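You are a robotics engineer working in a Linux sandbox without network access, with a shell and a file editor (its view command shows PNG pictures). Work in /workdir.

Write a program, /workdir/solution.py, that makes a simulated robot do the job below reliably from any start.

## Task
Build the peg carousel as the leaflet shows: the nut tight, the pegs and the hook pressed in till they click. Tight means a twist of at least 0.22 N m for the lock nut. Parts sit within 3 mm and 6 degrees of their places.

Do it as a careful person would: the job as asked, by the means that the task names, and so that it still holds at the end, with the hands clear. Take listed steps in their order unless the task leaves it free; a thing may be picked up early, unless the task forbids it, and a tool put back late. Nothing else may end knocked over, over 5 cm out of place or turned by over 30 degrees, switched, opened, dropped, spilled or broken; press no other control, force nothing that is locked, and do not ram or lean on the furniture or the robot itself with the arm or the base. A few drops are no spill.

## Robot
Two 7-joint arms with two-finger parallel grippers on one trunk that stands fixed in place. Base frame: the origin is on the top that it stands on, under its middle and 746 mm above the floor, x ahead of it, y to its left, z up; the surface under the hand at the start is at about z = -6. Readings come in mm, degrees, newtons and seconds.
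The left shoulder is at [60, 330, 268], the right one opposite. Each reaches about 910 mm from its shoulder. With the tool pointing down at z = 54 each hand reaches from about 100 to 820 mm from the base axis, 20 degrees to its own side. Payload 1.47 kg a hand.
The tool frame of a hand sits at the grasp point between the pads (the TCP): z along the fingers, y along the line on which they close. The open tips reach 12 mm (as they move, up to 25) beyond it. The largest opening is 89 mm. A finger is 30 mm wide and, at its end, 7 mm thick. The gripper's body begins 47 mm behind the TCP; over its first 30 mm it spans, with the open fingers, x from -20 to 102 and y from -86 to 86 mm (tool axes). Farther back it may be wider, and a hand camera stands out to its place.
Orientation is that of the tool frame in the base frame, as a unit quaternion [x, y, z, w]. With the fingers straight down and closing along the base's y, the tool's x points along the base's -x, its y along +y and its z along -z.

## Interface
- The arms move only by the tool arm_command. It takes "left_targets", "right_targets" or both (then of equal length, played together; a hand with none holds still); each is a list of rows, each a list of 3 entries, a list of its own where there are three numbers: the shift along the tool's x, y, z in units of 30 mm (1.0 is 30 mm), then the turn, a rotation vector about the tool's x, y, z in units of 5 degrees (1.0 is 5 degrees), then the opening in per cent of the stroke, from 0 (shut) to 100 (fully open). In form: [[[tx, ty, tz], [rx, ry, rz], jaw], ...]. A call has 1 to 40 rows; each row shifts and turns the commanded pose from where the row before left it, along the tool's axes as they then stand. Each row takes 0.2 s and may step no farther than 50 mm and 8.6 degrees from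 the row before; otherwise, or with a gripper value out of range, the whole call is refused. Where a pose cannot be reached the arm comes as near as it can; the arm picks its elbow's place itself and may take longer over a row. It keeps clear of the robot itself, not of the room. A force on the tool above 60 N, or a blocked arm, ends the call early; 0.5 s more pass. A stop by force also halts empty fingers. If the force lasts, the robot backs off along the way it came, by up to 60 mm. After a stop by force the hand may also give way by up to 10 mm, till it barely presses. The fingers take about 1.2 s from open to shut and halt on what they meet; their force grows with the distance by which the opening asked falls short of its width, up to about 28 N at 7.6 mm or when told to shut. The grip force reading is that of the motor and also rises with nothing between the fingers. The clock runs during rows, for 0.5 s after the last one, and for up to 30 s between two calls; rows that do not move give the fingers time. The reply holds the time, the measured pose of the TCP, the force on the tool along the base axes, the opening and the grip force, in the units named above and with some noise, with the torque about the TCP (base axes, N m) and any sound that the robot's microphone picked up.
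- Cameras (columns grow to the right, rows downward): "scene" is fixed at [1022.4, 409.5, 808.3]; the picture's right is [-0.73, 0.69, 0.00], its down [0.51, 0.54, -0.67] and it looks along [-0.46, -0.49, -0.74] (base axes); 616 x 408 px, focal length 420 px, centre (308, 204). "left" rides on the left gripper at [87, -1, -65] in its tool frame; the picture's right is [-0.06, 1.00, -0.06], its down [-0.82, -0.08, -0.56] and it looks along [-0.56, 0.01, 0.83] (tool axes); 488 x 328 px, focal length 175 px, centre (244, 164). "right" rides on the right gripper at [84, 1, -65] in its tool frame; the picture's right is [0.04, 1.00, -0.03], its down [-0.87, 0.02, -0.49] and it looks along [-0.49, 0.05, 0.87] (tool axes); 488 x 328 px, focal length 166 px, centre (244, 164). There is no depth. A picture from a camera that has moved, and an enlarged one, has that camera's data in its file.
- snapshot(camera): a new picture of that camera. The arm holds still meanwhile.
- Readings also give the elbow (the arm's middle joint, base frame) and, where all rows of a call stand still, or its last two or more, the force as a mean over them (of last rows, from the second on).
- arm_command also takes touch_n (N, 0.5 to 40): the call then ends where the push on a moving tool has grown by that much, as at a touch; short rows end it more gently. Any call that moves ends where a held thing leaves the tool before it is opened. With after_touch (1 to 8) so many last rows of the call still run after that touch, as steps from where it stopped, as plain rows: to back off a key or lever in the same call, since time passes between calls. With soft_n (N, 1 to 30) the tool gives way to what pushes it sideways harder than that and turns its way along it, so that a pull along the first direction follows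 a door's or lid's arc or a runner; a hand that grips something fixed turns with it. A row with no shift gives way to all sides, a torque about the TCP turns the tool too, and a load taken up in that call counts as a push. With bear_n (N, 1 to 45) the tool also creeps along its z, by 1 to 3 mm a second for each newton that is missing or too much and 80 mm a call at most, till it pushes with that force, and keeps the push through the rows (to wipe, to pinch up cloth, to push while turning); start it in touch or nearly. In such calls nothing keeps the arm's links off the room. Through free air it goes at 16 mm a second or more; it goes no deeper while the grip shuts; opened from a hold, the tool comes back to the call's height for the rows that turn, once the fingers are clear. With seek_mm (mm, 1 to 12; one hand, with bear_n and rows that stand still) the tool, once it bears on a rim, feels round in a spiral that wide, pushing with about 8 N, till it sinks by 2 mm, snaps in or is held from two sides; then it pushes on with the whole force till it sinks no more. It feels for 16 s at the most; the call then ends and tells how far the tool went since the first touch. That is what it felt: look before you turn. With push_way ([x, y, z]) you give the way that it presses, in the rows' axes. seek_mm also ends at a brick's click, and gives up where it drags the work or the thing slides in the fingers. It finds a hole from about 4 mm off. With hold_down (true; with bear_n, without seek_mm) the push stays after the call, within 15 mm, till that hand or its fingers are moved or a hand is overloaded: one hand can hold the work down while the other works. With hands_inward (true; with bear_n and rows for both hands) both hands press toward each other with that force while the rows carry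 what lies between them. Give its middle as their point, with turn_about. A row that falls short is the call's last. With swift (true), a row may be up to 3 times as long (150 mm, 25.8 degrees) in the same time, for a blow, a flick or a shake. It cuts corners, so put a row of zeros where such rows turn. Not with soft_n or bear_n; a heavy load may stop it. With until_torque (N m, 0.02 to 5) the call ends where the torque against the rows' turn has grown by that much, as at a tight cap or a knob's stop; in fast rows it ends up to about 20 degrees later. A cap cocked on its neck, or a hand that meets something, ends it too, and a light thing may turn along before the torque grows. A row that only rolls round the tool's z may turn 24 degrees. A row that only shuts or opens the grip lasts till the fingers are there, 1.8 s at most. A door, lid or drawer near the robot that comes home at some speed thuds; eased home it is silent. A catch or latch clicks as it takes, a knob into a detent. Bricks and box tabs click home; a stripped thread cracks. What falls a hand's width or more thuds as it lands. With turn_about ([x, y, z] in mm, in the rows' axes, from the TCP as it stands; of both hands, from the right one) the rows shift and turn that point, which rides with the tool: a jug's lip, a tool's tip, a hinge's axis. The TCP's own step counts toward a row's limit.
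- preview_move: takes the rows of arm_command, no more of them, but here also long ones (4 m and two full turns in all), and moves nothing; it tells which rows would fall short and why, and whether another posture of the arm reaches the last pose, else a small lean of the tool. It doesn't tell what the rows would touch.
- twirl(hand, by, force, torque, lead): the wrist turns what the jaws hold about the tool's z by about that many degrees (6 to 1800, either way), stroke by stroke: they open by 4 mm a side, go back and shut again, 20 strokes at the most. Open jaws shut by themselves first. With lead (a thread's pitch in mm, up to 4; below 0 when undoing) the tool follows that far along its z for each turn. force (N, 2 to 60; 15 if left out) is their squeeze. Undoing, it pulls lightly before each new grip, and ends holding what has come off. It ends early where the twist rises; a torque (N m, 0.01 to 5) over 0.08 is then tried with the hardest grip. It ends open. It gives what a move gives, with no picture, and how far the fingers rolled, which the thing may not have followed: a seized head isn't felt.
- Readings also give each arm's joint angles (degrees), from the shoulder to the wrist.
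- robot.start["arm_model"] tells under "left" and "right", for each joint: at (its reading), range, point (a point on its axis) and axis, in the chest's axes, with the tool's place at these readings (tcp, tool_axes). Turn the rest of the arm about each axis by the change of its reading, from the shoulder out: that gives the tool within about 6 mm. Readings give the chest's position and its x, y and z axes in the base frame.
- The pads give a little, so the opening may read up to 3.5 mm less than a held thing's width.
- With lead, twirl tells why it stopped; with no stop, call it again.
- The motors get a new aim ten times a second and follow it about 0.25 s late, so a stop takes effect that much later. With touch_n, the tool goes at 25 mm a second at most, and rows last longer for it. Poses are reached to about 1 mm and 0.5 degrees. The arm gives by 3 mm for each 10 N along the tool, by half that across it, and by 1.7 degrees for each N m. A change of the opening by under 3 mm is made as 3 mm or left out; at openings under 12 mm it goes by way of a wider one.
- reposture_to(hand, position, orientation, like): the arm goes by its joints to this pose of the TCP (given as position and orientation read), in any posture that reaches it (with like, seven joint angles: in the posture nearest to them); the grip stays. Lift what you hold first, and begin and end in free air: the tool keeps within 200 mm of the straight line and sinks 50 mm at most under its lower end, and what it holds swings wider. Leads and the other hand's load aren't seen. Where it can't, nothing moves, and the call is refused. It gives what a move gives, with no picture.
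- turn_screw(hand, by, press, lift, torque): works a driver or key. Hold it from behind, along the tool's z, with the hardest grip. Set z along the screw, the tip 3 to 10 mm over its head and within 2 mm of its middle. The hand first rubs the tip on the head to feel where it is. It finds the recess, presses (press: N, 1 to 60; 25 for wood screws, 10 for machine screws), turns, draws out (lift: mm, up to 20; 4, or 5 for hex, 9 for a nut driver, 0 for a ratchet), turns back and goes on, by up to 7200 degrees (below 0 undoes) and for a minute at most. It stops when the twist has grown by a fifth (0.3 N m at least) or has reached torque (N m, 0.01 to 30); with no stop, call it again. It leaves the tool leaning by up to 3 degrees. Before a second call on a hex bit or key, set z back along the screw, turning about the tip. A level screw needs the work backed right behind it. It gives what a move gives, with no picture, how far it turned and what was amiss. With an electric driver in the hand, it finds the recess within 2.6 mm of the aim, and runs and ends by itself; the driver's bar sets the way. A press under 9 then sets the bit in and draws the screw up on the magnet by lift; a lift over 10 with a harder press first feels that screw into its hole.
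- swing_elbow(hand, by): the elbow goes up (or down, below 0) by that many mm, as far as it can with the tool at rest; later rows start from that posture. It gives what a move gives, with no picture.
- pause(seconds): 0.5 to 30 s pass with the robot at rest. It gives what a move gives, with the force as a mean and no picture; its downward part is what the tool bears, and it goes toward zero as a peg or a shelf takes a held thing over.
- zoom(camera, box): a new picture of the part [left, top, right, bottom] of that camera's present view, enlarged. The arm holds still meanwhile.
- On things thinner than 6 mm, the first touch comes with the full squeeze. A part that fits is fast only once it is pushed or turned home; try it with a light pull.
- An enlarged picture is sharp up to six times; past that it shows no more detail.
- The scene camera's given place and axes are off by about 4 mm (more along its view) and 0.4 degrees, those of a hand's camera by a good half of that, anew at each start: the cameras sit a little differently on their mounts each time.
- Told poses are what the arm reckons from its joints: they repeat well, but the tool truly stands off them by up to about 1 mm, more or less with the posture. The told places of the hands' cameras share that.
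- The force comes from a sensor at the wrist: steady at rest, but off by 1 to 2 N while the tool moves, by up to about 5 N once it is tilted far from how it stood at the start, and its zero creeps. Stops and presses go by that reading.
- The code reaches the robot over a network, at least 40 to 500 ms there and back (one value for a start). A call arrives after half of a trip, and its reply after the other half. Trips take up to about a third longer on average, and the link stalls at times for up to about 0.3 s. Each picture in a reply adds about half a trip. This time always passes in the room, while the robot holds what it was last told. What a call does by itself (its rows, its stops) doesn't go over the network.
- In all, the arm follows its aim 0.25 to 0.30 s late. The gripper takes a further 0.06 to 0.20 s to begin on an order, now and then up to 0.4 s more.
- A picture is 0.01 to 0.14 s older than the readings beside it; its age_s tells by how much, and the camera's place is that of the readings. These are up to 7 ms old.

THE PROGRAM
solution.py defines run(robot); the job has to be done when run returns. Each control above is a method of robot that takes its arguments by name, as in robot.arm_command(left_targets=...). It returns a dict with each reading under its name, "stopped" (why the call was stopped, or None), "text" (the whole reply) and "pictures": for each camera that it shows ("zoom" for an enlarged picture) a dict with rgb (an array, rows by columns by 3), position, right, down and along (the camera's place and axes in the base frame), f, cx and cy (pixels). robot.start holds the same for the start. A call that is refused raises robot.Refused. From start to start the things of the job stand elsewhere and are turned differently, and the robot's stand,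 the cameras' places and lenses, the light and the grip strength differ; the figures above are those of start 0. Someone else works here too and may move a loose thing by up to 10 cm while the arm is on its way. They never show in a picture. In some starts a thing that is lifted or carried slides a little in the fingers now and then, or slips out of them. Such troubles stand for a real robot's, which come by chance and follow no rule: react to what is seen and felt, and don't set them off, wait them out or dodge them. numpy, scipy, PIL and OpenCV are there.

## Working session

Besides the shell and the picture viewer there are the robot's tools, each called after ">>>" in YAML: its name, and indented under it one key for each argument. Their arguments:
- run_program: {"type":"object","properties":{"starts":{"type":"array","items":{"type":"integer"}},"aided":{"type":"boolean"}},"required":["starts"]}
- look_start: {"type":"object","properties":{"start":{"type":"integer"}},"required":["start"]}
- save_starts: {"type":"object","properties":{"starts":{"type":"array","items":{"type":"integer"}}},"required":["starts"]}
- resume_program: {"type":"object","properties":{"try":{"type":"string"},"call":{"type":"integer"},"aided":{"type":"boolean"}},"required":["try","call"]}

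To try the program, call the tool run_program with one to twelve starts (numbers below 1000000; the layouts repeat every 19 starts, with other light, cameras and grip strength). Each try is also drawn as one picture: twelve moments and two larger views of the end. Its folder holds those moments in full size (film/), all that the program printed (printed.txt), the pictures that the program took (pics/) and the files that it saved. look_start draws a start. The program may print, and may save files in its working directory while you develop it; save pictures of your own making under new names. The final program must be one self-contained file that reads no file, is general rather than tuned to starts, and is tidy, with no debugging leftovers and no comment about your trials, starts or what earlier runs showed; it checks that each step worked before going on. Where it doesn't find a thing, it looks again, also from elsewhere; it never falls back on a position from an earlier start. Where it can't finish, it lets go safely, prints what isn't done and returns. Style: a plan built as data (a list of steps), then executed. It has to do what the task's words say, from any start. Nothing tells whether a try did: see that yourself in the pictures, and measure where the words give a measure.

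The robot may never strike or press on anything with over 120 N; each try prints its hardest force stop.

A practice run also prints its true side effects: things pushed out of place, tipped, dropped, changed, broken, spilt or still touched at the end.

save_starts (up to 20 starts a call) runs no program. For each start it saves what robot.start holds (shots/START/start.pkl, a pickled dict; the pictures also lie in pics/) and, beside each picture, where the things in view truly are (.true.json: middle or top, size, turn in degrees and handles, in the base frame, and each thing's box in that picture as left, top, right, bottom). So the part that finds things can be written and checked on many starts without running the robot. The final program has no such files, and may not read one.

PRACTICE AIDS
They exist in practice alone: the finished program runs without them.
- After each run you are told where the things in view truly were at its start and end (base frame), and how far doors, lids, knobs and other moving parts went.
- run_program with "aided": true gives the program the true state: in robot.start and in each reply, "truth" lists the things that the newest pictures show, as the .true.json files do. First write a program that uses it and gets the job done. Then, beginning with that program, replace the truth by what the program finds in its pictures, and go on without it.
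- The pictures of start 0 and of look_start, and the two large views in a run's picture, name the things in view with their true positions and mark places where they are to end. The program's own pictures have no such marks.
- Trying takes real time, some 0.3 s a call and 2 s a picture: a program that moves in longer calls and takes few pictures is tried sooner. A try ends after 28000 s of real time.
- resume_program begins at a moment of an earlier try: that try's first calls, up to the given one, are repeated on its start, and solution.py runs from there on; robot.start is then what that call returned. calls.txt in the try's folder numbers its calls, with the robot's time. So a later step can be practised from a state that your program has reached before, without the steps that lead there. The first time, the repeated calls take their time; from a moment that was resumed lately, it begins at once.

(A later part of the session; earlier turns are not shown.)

View /workdir/tmp/b.png

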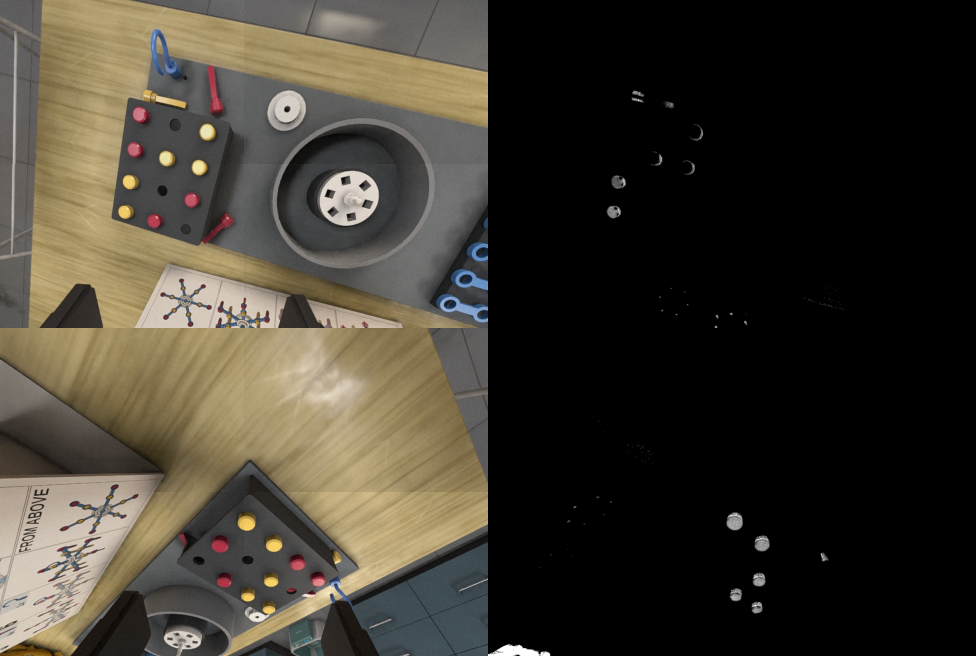

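```bash
cd /workdir && wc -l src/*.py && cat tmp/mock.txt | tail -60
```

```text
  137 src/a_base.py
  163 src/b_shapes.py
  181 src/c_photo.py
  143 src/d_parts.py
  163 src/e_find.py
  217 src/f_hand.py
   78 src/g_scene.py
  316 src/h_plan.py
  375 src/i_cell.py
   48 src/j_run.py
 1821 total
```

```bash
cd /workdir && cat src/a_base.py src/b_shapes.py src/c_photo.py src/d_parts.py
```

```text
"""Builds the peg carousel: arms, lock nut, yellow pegs, red pegs, hook.

Lengths are in mm, angles in degrees; poses are 4x4 matrices in the base frame.
"""
from collections import namedtuple
from copy import copy
from dataclasses import dataclass
from functools import cached_property, lru_cache, partial
from itertools import combinations, islice, product

import cv2
import numpy as np
from numpy.linalg import inv, norm
from scipy.optimize import least_squares
from scipy.spatial.transform import Rotation


class Trouble(Exception):
    """A step did not work out."""


# ---------------------------------------------------------------- poses

def pose(position=(0, 0, 0), axes=np.eye(3)):
    out = np.eye(4)
    out[:3, :3], out[:3, 3] = axes, position
    return out


def shift(x=0.0, y=0.0, z=0.0):
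    return pose((x, y, z))


def twist(v):
    """The pose with shift v[:3] and rotation vector v[3:6]."""
    return pose(v[:3], cv2.Rodrigues(np.radians(np.asarray(v[3:6], float)))[0])


def turn(x=0.0, y=0.0, z=0.0):
    return twist((0, 0, 0, x, y, z))


def untwist(T):
    return np.r_[T[:3, 3], np.degrees(Rotation.from_matrix(T[:3, :3]).as_rotvec())]


def apply(T, points):
    return np.asarray(points, float) @ T[:3, :3].T + T[:3, 3]


def heading(v):
    return np.degrees(np.arctan2(v[1], v[0]))


def wrap(angle, period=360):
    return (angle + period / 2) % period - period / 2


def arccos(c):
    return np.degrees(np.arccos(np.clip(c, -1, 1)))


def line(a, b, pitch):
    """Poses on the straight way from one pose to another, both included."""
    way = untwist(inv(a) @ b)
    return np.array([a @ twist(way * t) for t in np.linspace(0, 1, int(norm(way * (1, 1, 1, 2, 2, 2)) / pitch) + 2)])


def nearness(gap, wanted):
    """A cost that grows from 0 to 1 as a gap shrinks below what is wanted."""
    return np.maximum(1 - gap / wanted, 0)


def lattice(*axes):
    return np.array(list(product(*axes)), float)


DOWN = turn(y=180)


# ---------------------------------------------------------------- arm kinematics

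def read_pose(reply, side):
    return pose(reply[side + "_position"], Rotation.from_quat(reply[side + "_orientation"]).as_matrix())


class Chain:
    """Forward and inverse kinematics of one arm, for many postures at once (radians)."""

    WRIST = 247

    def __init__(self, start, side):
        model, chest = start["arm_model"][side], np.array(start["chest axes"])
        self.zero = np.radians(model["at"])
        self.low, self.high = np.radians(model["range"]).T
        self.points = np.array(model["point"]) @ chest + start["chest position"]
        self.axes = np.array(model["axis"]) @ chest
        self.axes /= norm(self.axes, axis=1)[:, None]
        self.cross = [np.cross(np.eye(3), axis) for axis in self.axes]
        self.tool = read_pose(start, side)

    def forward(self, Q):
        """Tool poses, and each joint's point and axis."""
        T = np.tile(np.eye(4), (len(Q), 1, 1))
        R, t = T[:, :3, :3], T[:, :3, 3]
        points, axes = np.zeros((2, len(Q), 7, 3))
        for j, K in enumerate(self.cross):
            points[:, j], axes[:, j] = R @ self.points[j] + t, R @ self.axes[j]
            a = (Q[:, j] - self.zero[j])[:, None, None]
            R = R @ (np.eye(3) + np.sin(a) * K + (1 - np.cos(a)) * (K @ K))
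            t = points[:, j] - R @ self.points[j]
        T[:, :3, :3], T[:, :3, 3] = R, t
        return T @ self.tool, points, axes

    def solve(self, goals, swivel=0.0):
        """Postures for tool poses, with the elbow up or swivelled aside, and which of them are well within reach."""
        goals = np.reshape(goals, (-1, 4, 4))
        if len(goals) == 0:
            return np.zeros((0, 7)), np.zeros(0, bool)
        wrist = goals[:, :3, 3] - self.WRIST * goals[:, :3, 2] - self.points[0]
        Q = np.tile(np.radians([0, 10, 0, 80, 0, 70, 0]), (len(goals), 1))
        Q[:, 0] = np.arctan2(wrist[:, 1], wrist[:, 0]) * self.axes[0, 2]
        rest = self.forward(Q)[0][:, :3, :3].transpose(0, 2, 1) @ goals[:, :3, :3]
        Q[:, 6] = np.arctan2(rest[:, 1, 0] - rest[:, 0, 1], rest[:, 0, 0] + rest[:, 1, 1])
        Q[:, 6] *= np.sign(self.axes[6] @ self.tool[:3, 2])
        for i in range(30):
            T, points, axes = self.forward(Q)
            spin = Rotation.from_matrix(goals[:, :3, :3] @ T[:, :3, :3].transpose(0, 2, 1)).as_rotvec()
            error = np.c_[(goals[:, :3, 3] - T[:, :3, 3]) / 300, spin]
            J = np.concatenate([np.cross(axes, T[:, None, :3, 3] - points) / 300, axes], 2)
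            ease = ((0, 0, swivel, 0, 0, 0, 0) - Q) * (0, 0, 0.3, 0, 0.05, 0, 0) * (i < 22)
            left = error - np.einsum("njk,nj->nk", J, ease)
            step = ease + (J @ np.linalg.solve(J.transpose(0, 2, 1) @ J + 2e-3 * np.eye(6), left[..., None]))[..., 0]
            Q += step / np.maximum(1, np.abs(step).max(1) / 0.3)[:, None]
            Q[:, 6] = wrap(Q[:, 6], 2 * np.pi)
            Q[:, :6] = np.clip(Q[:, :6], self.low[:6] + np.radians([8, 8, 8, 25, 8, 8]), self.high[:6] - np.radians(8))
        return Q, (norm(error, axis=1) < 0.003) & (np.abs(Q[:, 6]) < self.high[6] - np.radians(15))


# ---------------------------------------------------------------- shapes

class Shape:
    """A union of boxes and cylinders; each has a pose, half sizes and the corners it is drawn with."""

    def __init__(self, poses, halves, rounds, corners):
        self.poses, self.halves, self.rounds, self.corners = poses, halves, rounds, corners

    def __getitem__(self, which):
        return Shape(self.poses[which], self.halves[which], self.rounds[which], self.corners[which])

    @cached_property
    def bounds(self):
        return self.corners.min(1), self.corners.max(1)

    def at(self, T):
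        return Shape(T @ self.poses, self.halves, self.rounds, apply(T, self.corners))

    def local(self, points):
        return (np.reshape(points, (1, -1, 3)) - self.poses[:, None, :3, 3]) @ self.poses[:, :3, :3]

    def distances(self, points):
        """Signed distance of each point from each piece."""
        p = np.abs(self.local(points))
        d = p - self.halves[:, None]
        r = self.rounds
        d[r, :, 0] = np.hypot(p[r, :, 0], p[r, :, 1]) - self.halves[r, None, 0]
        d[r, :, 1] = -1e3
        x, y, z = d.transpose(2, 0, 1)
        outside = np.maximum(x, 0) ** 2 + np.maximum(y, 0) ** 2 + np.maximum(z, 0) ** 2
        return np.sqrt(outside) + np.minimum(np.maximum(np.maximum(x, y), z), 0)

    def distance(self, points, within=40.0):
        """Signed distance of each point from the whole, capped at `within`."""
        flat = np.reshape(points, (-1, 3))
        out = np.empty(len(flat))
        for k in range(0, len(flat), 1500):
            some = flat[k:k + 1500]
            near = ((self.bounds[0] < some.max(0) + within) & (self.bounds[1] > some.min(0) - within)).all(1)
            out[k:k + 1500] = self[near].distances(some).min(0, initial=within)
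        return out.reshape(np.shape(points)[:-1])

    def clearance(self, poses, points, within=20.0):
        """For each pose, how near the points come to the shape when they are set there."""
        poses = np.reshape(poses, (-1, 4, 4))
        return self.distance(points @ poses[:, :3, :3].transpose(0, 2, 1) + poses[:, None, :3, 3], within).min(1)

    def hides(self, points, eye):
        """Which points cannot be seen from the eye."""
        start = self.local(eye)
        way = self.local(points) - start + 1e-9
        a, b = (-self.halves[:, None] - start) / way, (self.halves[:, None] - start) / way
        enter, leave = np.minimum(a, b).max(2), np.maximum(a, b).min(2)
        return ((enter < leave) & (enter > 0) & (enter < 1 - 6 / norm(points - eye, axis=1))).any(0)

    def skin(self, pitch):
        """Points spread over the surface."""
        out = []
        for T, half, is_round in zip(self.poses, self.halves, self.rounds):
            steps = [np.linspace(-1, 1, int(np.ceil(2 * h / pitch)) + 1) for h in half]
            p = lattice(*steps)
            p = p[np.abs(p).max(1) == 1]
            if is_round:
                p[:, :2] *= (np.abs(p[:, :2]).max(1) / (norm(p[:, :2], axis=1) + 1e-9))[:, None]
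            out.append(apply(T, p * half))
        out = np.concatenate(out)
        return out[np.unique(np.round(out / (0.4 * pitch)), axis=0, return_index=True)[1]]


def union(*shapes):
    return Shape(*(np.concatenate([getattr(s, name) for s in shapes])
                   for name in ("poses", "halves", "rounds", "corners")))


def box(x, y, z, taper=(1, 1), is_round=False):
    """A piece over the ranges given (one number: plus and minus it); taper scales its first z face."""
    span = np.array([(-v, v) if np.isscalar(v) else v for v in (x, y, z)], float)
    middle, half = span.mean(1), (span[:, 1] - span[:, 0]) / 2
    angle = np.radians(np.arange(7.5, 360, 15))
    rim = np.c_[np.cos(angle), np.sin(angle)]
    rim = rim if is_round else np.sign(rim)
    corners = np.r_[np.c_[rim * taper, -np.ones(len(rim))], np.c_[rim, np.ones(len(rim))]] * half + middle
    return Shape(pose(middle)[None], np.abs(half)[None], np.array([is_round]), corners[None])


def disc(radius, z, taper=1.0):
    return box(radius, radius, z, (taper, taper), True)


def ring(inner, outer, z, count):
    chord = np.tan(np.pi / count)
    piece = box((-z[1], -z[0]), outer * chord, (inner, outer), (1, inner / outer)).at(turn(y=90))
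    return union(*(piece.at(turn(z=360 * k / count)) for k in range(count)))


def wire(radius, path):
    """A round wire along (x, z) points."""
    path = np.array(path, float)
    return union(*(disc(radius, (-0.5, norm(b - a) + 0.5)).at(shift(a[0], 0, a[1]) @ turn(y=heading((b - a)[::-1])))
                   for a, b in zip(path, path[1:])))


def both_sides(shape):
    return union(shape, shape.at(turn(z=180)))


NOTHING = box(0, 0, 0)[:0]

# The jig, in the board's frame: origin on the hub's top, x toward the peg rack, y toward the robot.
MAT_TOP, TABLE_TOP, STUD_TOP = -60.0, -72.0, 32.5
SOCKET_RADIUS, SOCKET_HALF = 24.0, 5.3
GROUND = union(box(900, 900, (-200, TABLE_TOP)), box(330, 135, (-200, MAT_TOP)))
BEYOND = union(box((585, 999), 999, 999), box((-999, -720), 999, 999))   # the room past the table's ends
JIG = union(
    ring(89, 95, (MAT_TOP, 0), 20), disc(40, (MAT_TOP, -8)), disc(36, (-8, 0)),
    disc(8, (0, 7.5)), disc(4, (0, 20)), disc(3, (0, STUD_TOP)),
    box((-308, -284), 120, (MAT_TOP, -42)), box((-208, -198), 120, (MAT_TOP, -42)),
    box((174, 322), (-54, 124), (-8, 0)), box((174, 180), (-54, 124), (MAT_TOP, 0)),
    box((316, 322), (-54, 124), (MAT_TOP, 0)), disc(3, (MAT_TOP, -48)).at(shift(272, -112)))

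# The arm, as balls of radius LIMB: from a joint, so far along one joint's axis and so far outward along another's.
LIMB = 50
LIMBS = np.array([(1, 2, far, 1, out) for far, out in ((0, -82), (45, -82), (92, -80), (100, -35), (130, 0), (190, 0), (260, -10))]
                 + [(3, 3, 0, 3, out) for out in (-15, 55)]
                 + [(5, 4, far, 3, out) for far, out in ((-265, 55), (-265, 0), (-200, 0), (-140, 0))]
                 + [(5, 4, far, 5, out) for far, out in ((-70, 35), (0, 35), (0, -10))] + [(6, 6, -115, 6, 0)])

# The gripper, in the tool's frame.
STROKE = 88.8
PALM = union(box((-21, 28), 51, (-100, -47)), box(37, 51, (-155, -100)), box((-56, -32), 17, (-120, -82)),
             box((74, 112), 18, (-100, -64)), box((28, 84), 18, (-124, -90)), box(40, (-40, 52), (-190, -155)),
             disc(50, (-300, -190)))
PALM_POINTS = np.r_[PALM[:5].skin(18), PALM[5:].skin(40)]


def tip(width):
    """How far the fingertips reach beyond the TCP at this opening."""
    return np.sqrt(54.7 ** 2 - (35 - (88.9 - width) / 2) ** 2) - 30


def fingers(width):
    finger = union(box(16, (0, 6.5), (-40, 0)), box(9, (6.5, 13.5), (-40, -9)), box(14, (0, 18), (-60, -39)),
                   box(8, (18, 30), (-62, -46)), box(8, (30, 52 - 0.12 * width), (-72, -57)))
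    return both_sides(finger.at(shift(0, width / 2, tip(width))))


@lru_cache(None)
def hand_points(width):
    """Points on the fingers and on the rest of the gripper."""
    ends = both_sides(box(16, (0, 6.5), (-4, 0)).at(shift(0, width / 2, tip(width))))
    return np.r_[fingers(width).skin(9), ends.skin(4)], PALM_POINTS


@lru_cache(None)
def hand_outposts(width):
    """A few of the gripper's points, for a quick first test."""
    finger = [(x, y, 0) for x in (-16, -5, 5, 16) for y in (0, 6.5)] + [(0, 45, -60)]
    finger += [(side * x, y, z) for side in (-1, 1) for x, y, z in ((9, 13.5, -9), (16, 3, -40), (14, 18, -42),
                                                                    (14, 9, -54), (14, 9, -60))]
    finger = np.array(finger) + (0, width / 2, tip(width))
    return np.r_[finger, finger * (1, -1, 1), [(-21, 0, -47), (28, 0, -47), (-56, 0, -82), (112, 0, -64)]]


# ---------------------------------------------------------------- pictures

def camera_pose(picture):
    axes = np.c_[picture["right"], picture["down"], picture["along"]]
    return pose(picture["position"], Rotation.from_matrix(axes).as_matrix())


class Photo:
    """A picture with its camera, its palette and the known things that may stand in the view."""

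    def __init__(self, rgb, f, centre, T, white=(255, 255, 255), wood=0.0, screens=NOTHING):
        self.rgb, self.f, self.centre, self.T = rgb, f, np.asarray(centre) - 0.5, T
        self.white, self.wood, self.screens = np.float32(white), wood, screens
        self.size = np.array(rgb.shape[1::-1])
        self.scores = {}

    def behind(self, shape):
        """The same photo, with one more thing that may stand in its view."""
        twin = copy(self)
        twin.screens = union(self.screens, shape)
        return twin

    def project(self, points):
        d = (np.asarray(points) - self.T[:3, 3]) @ self.T[:3, :3]
        return d[..., :2] / np.maximum(d[..., 2:], 5) * self.f + self.centre

    def scale(self, points):
        """Pixels per mm at these points."""
        return self.f / np.maximum((points - self.T[:3, 3]) @ self.T[:3, 2], 5)

    def sees(self, points):
        pixels = self.project(points)
        seen = ((pixels > 2) & (pixels < self.size - 3)).all(1)
        if seen.any():
            drawn = self.project(self.screens.corners)
            near = ((drawn.min(1) < pixels[seen].max(0)) & (drawn.max(1) > pixels[seen].min(0))).all(1)
            seen &= ~self.screens[near].hides(points, self.T[:3, 3])
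        return seen

    def at(self, image, points):
        """An image's values at those of the points that are in view."""
        return sample(image, [self.project(points)])[0, self.sees(points)]

    def paint(self, image, shape, value, grow=0):
        """Fills the shape's silhouette in an image of the picture's size."""
        for corners in np.int32(np.clip(self.project(shape.corners), -2e4, 2e4) * 8):
            hull = cv2.convexHull(corners)
            cv2.fillConvexPoly(image, hull, value, shift=3)
            if grow:
                cv2.polylines(image, [hull], True, value, 2 * grow, shift=3)
        return image

    def layers(self, colour):
        """Per pixel, how surely it has the colour (0 to 1), and a plain measure of it to place edges by."""
        if colour not in self.scores:
            low, span = {"blue": (0.17, 0.4), "red": (0.15, 0.4), "white": (-1.0, 1.0),
                         "yellow": (max(0.08, 1.25 * self.wood), 0.35)}[colour]
            rgb = cv2.GaussianBlur(self.rgb / self.white, (0, 0), 0.7)
            sure = np.clip((tint(np.log(rgb + 0.05), colour) - low) / span, 0, 1)
            self.scores[colour] = np.float32(np.dstack([sure, tint(rgb, colour)]))
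        return self.scores[colour]

    def score(self, colour):
        return self.layers(colour)[..., 0].copy()


def tint(rgb, colour):
    r, g, b = np.moveaxis(rgb, -1, 0)
    if colour == "blue":
        return b - r
    if colour == "red":
        return r - g - 0.8 * np.maximum(g - b, 0)
    return g - b - np.abs(r - g) if colour == "yellow" else g - 1.5 * np.abs(r - b)


def sample(image, pixels):
    pixels = np.float32(pixels)
    return cv2.remap(image, pixels[..., 0], pixels[..., 1], cv2.INTER_LINEAR)


def find_edges(layers, pixels, normals, reach):
    """Along each outward normal, the offset and depth of the best fall in colour within reach."""
    span = int(np.ceil(reach)) + 6
    steps = np.arange(-span, span + 1.0)
    sure, plain = np.moveaxis(sample(layers, pixels[:, None] + steps[:, None] * normals[:, None]), -1, 0)
    fall = sure[:, 3:-6] - sure[:, 8:-1]
    best = (fall * (1 - 0.5 * (steps[4:-5] / span) ** 2)).argmax(1)
    window = best[:, None] + np.arange(8)
    slope = np.take_along_axis(plain[:, :-1] - plain[:, 1:], window, 1)
    slope = np.maximum(slope - 0.35 * slope.max(1, keepdims=True), 1e-6)
    return (slope * (steps[window] + 0.5)).sum(1) / slope.sum(1), fall[np.arange(len(best)), best]


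def fit_edges(outline, images, T, photos, slack, reaches):
    """Moves a pose till its outline lies on the edges in the photos.

    slack is the expected error along and about the thing's own axes. Returns the pose and, for
    each point of the outline in view, how well it met an edge.
    """
    first = T
    for reach in reaches:
        rows, errors, depths = [], [], []
        for k, (photo, image) in enumerate(zip(photos, images)):
            points, normals = outline(T, photo)
            if len(points) < 8:
                continue
            pixels, scale = photo.project(points), photo.scale(points)
            offset, depth = find_edges(image, pixels, normals, reach * scale.mean())
            way = np.c_[normals, -((pixels - photo.centre) * normals).sum(1) / photo.f] @ photo.T[:3, :3].T @ T[:3, :3]
            spin = np.radians(np.cross(apply(inv(T), points), way))
            rows.append(np.c_[way, spin, np.outer(1 / scale, np.arange(len(photos)) == k)])
            errors.append(offset / scale)
            depths.append(depth)
        if not rows:
            return T, np.zeros(1)
        A, b, firm = np.concatenate(rows), np.concatenate(errors), np.clip(np.concatenate(depths) * 4 - 0.4, 0, 1)
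        stiff = 1 / np.r_[slack, np.ones(len(photos))] ** 2
        pull = stiff * np.r_[untwist(inv(T) @ first), np.zeros(len(photos))]
        step = np.zeros(len(stiff))
        for width in (reach, reach / 2, reach / 4):
            weight = 0.3 * firm / (1 + ((b - A @ step) / width) ** 2) ** 2
            step = np.linalg.solve((A.T * weight) @ A + np.diag(stiff), (A.T * weight) @ b + pull)
        T = T @ twist(step)
    return T, firm / (1 + ((b - A @ step) / 1.1) ** 4)


def silhouette(shape, pitch, T, photo):
    """Points in view on the outline of a shape at a pose, and their outward normals in the picture."""
    shape = shape.at(T)
    hulls = [corners[cv2.convexHull(np.float32(pixels), returnPoints=False)[:, 0]]
             for corners, pixels in zip(shape.corners, photo.project(shape.corners))]
    starts, ends = np.concatenate(hulls), np.concatenate([np.roll(hull, -1, 0) for hull in hulls])
    run = np.r_[0, np.cumsum(norm(ends - starts, axis=1))]
    part, edge = np.modf(np.interp(np.arange(pitch / 2, run[-1], pitch), run, np.arange(len(run))))
    starts, ends = starts[edge.astype(int)], ends[edge.astype(int)]
    points, along = starts + part[:, None] * (ends - starts), photo.project(ends) - photo.project(starts)
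    normals = np.c_[along[:, 1], -along[:, 0]] / (norm(along, axis=1)[:, None] + 1e-9)
    filled = photo.paint(np.zeros(photo.rgb.shape[:2], np.uint8), shape, 255)
    keep = sample(filled, [photo.project(points) + 2.5 * normals])[0] < 60
    keep[keep] = photo.sees(points[keep])
    return points[keep], normals[keep]


def socket_outline(T, photo):
    """The rims of the hub's six sockets, with normals that point into them."""
    sides = [T @ turn(z=60 * k) @ shift(SOCKET_RADIUS) @ turn(z=90 * j) for k in range(6) for j in range(4)]
    rim = np.c_[np.ones(6), np.linspace(-0.7, 0.7, 6), np.zeros(6)] * SOCKET_HALF
    points, ahead = (np.concatenate([apply(S, rim + (0, dy, 0)) for S in sides]) for dy in (0, 0.1))
    along, seen = photo.project(ahead) - photo.project(points), photo.sees(points)
    return points[seen], (np.c_[along[:, 1], -along[:, 0]] / norm(along, axis=1)[:, None])[seen]


def spot_hub(photo, middle, half, pitch, yaws):
    """The best match of the hub's top on the level patch round a point: its quality and pose."""
    steps = np.arange(-half, half, pitch)
    grid = np.stack(np.broadcast_arrays(steps[:, None], steps, 0), -1) + middle
    flat = sample(np.float32(photo.rgb.min(2)), photo.project(grid))
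    n = int(52 / pitch)
    x, y = np.mgrid[-n:n + 1, -n:n + 1] * pitch
    found = []
    for yaw in yaws:
        radius, angle = np.hypot(x, y), np.radians(wrap(heading((x, y)) - yaw, 60))
        socket = np.maximum(np.abs(radius * np.cos(angle) - SOCKET_RADIUS), np.abs(radius * np.sin(angle)))
        model = cv2.GaussianBlur(np.float32((radius < 36) & (socket > SOCKET_HALF)), (0, 0), 1)
        match = cv2.matchTemplate(flat, model, cv2.TM_CCOEFF_NORMED)
        match[cv2.matchTemplate(flat, model, cv2.TM_CCOEFF) < 20 * model.var() * model.size] = 0
        i, j = np.unravel_index(match.argmax(), match.shape)
        found.append((match[i, j], pose(grid[i + n, j + n]) @ turn(z=yaw)))
    return max(found, key=lambda item: item[0])


def measure_hub(photo, near):
    """The hub's pose from one close picture, the colour of its top and the quality of the fit."""
    T = spot_hub(photo, near, 85, 0.8, np.arange(60, 120, 4))[1]
    lands = [apply(T @ turn(z=30 + 60 * k), [(r, 0, 0) for r in (20, 24, 28, 31)]) for k in range(6)]
    white = np.median(sample(photo.rgb, photo.project(lands)), (0, 1))
    bright = np.float32(np.clip((photo.rgb.mean(2) / white.mean() - 0.45) / 0.5, 0, 1))
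    T, met = fit_edges(socket_outline, [np.dstack([bright, bright])], T, [photo], (30, 30, 30, 1, 1, 10), (3, 3, 2, 1, 0.7, 0.5))
    return T, white, met.mean()


# ---------------------------------------------------------------- the parts

EYES = (47.2, 93.0)
OPENINGS, RELEASE = (16, 8), 8   # how much wider than a part the fingers open
THREAD_START, NUT_HOME, HOOK_HOME, LEAD = 16.0, 8.0, 22.5, 1.25

# A pair of faces to pinch: the frame's y is the closing line. A round one has the part's z as its axis.
Pinch = namedtuple("Pinch", "frame width is_round cost")
Grips = namedtuple("Grips", "tools pinches costs groups seats passes")


@dataclass(eq=False)
class Kind:
    """What is known of a kind of part, in its own frame (z up when it is built in)."""

    name: str
    colour: str
    count: int
    shape: Shape
    bulk: Shape      # a simpler shape that holds it
    anchor: tuple    # a point well inside it
    stances: list    # the ways it may lie, apart from its heading
    homes: list      # its places in a rack
    pinches: list    # the first is the one to seat it by
    spins: range     # the turns about its z that give the same assembly
    entry: float     # how far above its seat it first meets the carousel
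    bed: Shape       # what it sits on there
    lean: float      # how far the tool may lean while it seats it

    def __post_init__(self):
        self.skin = self.shape.skin(5)
        self.middle = (self.skin.min(0) + self.skin.max(0)) / 2
        self.is_round = len(self.spins) > 6
        self.top = self.shape[self.shape.bounds[1][:, 2] > 1]


@dataclass(eq=False)
class Part:
    kind: Kind
    T: np.ndarray
    pinch: Pinch = None
    racked: bool = False
    clicked: bool = False

    @property
    def bulk(self):
        return self.kind.bulk.at(self.T)

    @property
    def skin(self):
        return apply(self.T, self.kind.skin)

    @property
    def middle(self):
        return apply(self.T, self.kind.middle)


ARM = Kind(
    "arm", "blue", 6,
    shape=union(box((-6, 37), 6, (0, 8)), box((57, 83), 6, (0, 8)), box(5, 5, (-15, 0)),
                *(ring(7.5, 12.4, (0, 8), 12).at(shift(x)) for x in EYES)),
    bulk=union(box((-6, 93), 6, (0, 8)), box(5, 5, (-15, 0)), *(disc(12.6, (0, 8)).at(shift(x)) for x in EYES)),
    anchor=(66, 0, 4),
    stances=[turn(y=pitch) @ turn(x=roll) for roll in (0, 90, 180, 270) for pitch in (-14, 0, 14)],
    homes=[shift(-296.3, y, -41.7) for y in (-105, -63, -21, 21, 63, 105)],
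    pinches=[Pinch(shift(16, 0, 4) @ DOWN, 12, False, 0),
             Pinch(shift(EYES[1], 0, 4) @ DOWN, 25, True, 0.5),
             Pinch(shift(EYES[0], 0, 4) @ DOWN, 25, True, 3),
             Pinch(shift(88, 0, 4) @ turn(x=90), 8, False, 0)],
    spins=range(1), entry=15, lean=30,
    bed=union(JIG, *(box((18, 130), 7, (0, 8)).at(turn(z=yaw)) for yaw in (-60, 60))).at(shift(-SOCKET_RADIUS)))
NUT = Kind(
    "lock nut", "white", 1,
    shape=union(disc(26.5, (0, 3.5)), disc(17.7, (0, 13))), bulk=union(disc(26.5, (0, 3.5)), disc(18, (0, 13))),
    anchor=(0, 0, 5), stances=[turn(), turn(x=180), turn(x=138)], homes=[],
    pinches=[Pinch(shift(z=8.5) @ DOWN, 36, True, 0), Pinch(shift(z=2) @ DOWN, 53, True, 3)],
    spins=range(0, 360, 15), entry=16.5, bed=disc(60, (-20, 0)), lean=30)
YELLOW, RED = (Kind(
    colour + " peg", colour, 6,
    shape=union(disc(10, (0, 10)), disc(10, (12, 10), 0.8), disc(7.4, (-8, 0)), box(6, 4, (-42, -8)),
                box(6, 4, (-54, -42), (0.5, 1))),
    bulk=union(disc(10, (0, 12)), disc(7.4, (-8, 0)), disc(6.3, (-54, -8))),
    anchor=(0, 0, -12), stances=[turn(y=lean) @ turn(z=roll) for lean in (76, 94) for roll in (10, 80)],
    homes=[shift(x, y) for y in (-34, 104, 12, 58) for x in (200, 248, 296)],
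    pinches=[Pinch(shift(z=5) @ DOWN, 20, True, 0), Pinch(shift(z=-30) @ DOWN, 8, True, 0),
             Pinch(shift(z=-21) @ turn(x=90), 66, False, 2)],
    spins=range(0, 360, 15), entry=54, bed=disc(14, (-20, 0)), lean=45) for colour in ("yellow", "red"))
HOOK_SHAPE = union(disc(9, (0, 22.5)), wire(3, [(0, 22), (0, 29)] + [(20.5 * np.cos(a), 57 + 20.5 * np.sin(a))
                                                                    for a in np.radians(np.linspace(212, -12, 11))]))
HOOK = Kind(
    "hook", "blue", 1, shape=HOOK_SHAPE, bulk=HOOK_SHAPE, anchor=(0, 0, 12),
    stances=[turn()] + [turn(x=lean) @ turn(z=face) for lean in (84, 98) for face in (0, 180)], homes=[],
    pinches=[Pinch(shift(z=50) @ DOWN, 6, False, 0), Pinch(shift(z=11) @ turn(z=90) @ DOWN, 18, True, 0),
             Pinch(shift(z=57) @ turn(z=90) @ DOWN, 46, False, 2)],
    spins=range(0, 360, 180), entry=10, bed=disc(60, (-20, 0)), lean=30)
KINDS = (ARM, NUT, YELLOW, RED, HOOK)


def pad_places(kind, pinch):
    """Pitch, side and depth of the fingertips at which the pads lie on a pinch alone, and what they cover of it."""
    plane = lattice(range(-22, 23), [pinch.width / 2 - 0.5], range(-32, 33))
    faces = plane[kind.shape.distance(apply(pinch.frame, plane)) < 0]
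    whole = apply(inv(pinch.frame), kind.shape.skin(2))
    for pitch in range(0, 360, 15):
        (face_x, _, face_z), (x, y, z) = (apply(turn(y=-pitch), points).T for points in (faces, whole))
        wide = np.abs(y) > pinch.width / 2 + 0.8
        for side, depth in product(range(-20, 21, 4), (-14, -8, -4, -1.5, 0, 1.3, 2.6, 4, 6, 8, 11, 14)):
            on = (np.abs(face_x - side) < 14.5) & (face_z < depth - 0.5) & (face_z > depth - 39)
            if on.sum() < 13 or (wide & (np.abs(x - side) < 18) & (z < depth + 1.5)).any() or z.min() < depth - 62:
                continue
            if not pinch.is_round or min(faces[on, 0].max(), -faces[on, 0].min()) >= 2:
                yield pitch, side, depth, on.sum(), abs(face_x[on].mean() - side) + 0.4 * (depth - face_z[on].mean())


@lru_cache(None)
def grips(kind):
    """All tool poses that hold a part, in its frame; which of them can seat it, and which can pass it on."""
    out, first = [], kind.pinches[0]
    wanted = box(16, first.width / 2 + 15, (-70, 3)).at(first.frame)
    for index, pinch in enumerate(kind.pinches):
        places, outposts = list(pad_places(kind, pinch)), hand_outposts(pinch.width)
        plenty = min(170, max(place[3] for place in places))
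        for (pitch, side, depth, area, off), flip in product(places, (0, 1)):
            tool = pinch.frame @ turn(y=pitch) @ shift(side, 0, depth - tip(pinch.width)) @ turn(z=180 * flip)
            seats = (index == 0 and abs(wrap(pitch)) <= kind.lean and area > 0.5 * plenty
                     and kind.bed.clearance(tool, np.r_[outposts, hand_outposts(pinch.width + RELEASE)])[0] > 1.2)
            passes = wanted.clearance(tool, outposts)[0] > 3
            if area > 0.3 * plenty:
                cost = pinch.cost + 4 * nearness(area, plenty) + 0.05 * off
                out.append((tool, index, cost, 1000 * index + pitch + flip, seats, passes))
    return Grips(*(np.array(column) for column in zip(*out)))


def squared(held, pinch):
    """A part's pose in the tool's frame, set as the shut pads make it lie."""
    frame = held @ pinch.frame
    line = frame[:3, 1] * np.sign(frame[1, 1])
    if pinch.is_round:
        line = np.array([0, 1, 0]) - held[1, 2] * held[:3, 2]
    spin = Rotation.align_vectors([(0, 1, 0)], [line])[0].as_matrix()
    return pose(frame[:3, 3] * (1, 0, 1), spin @ frame[:3, :3]) @ inv(pinch.frame)
```

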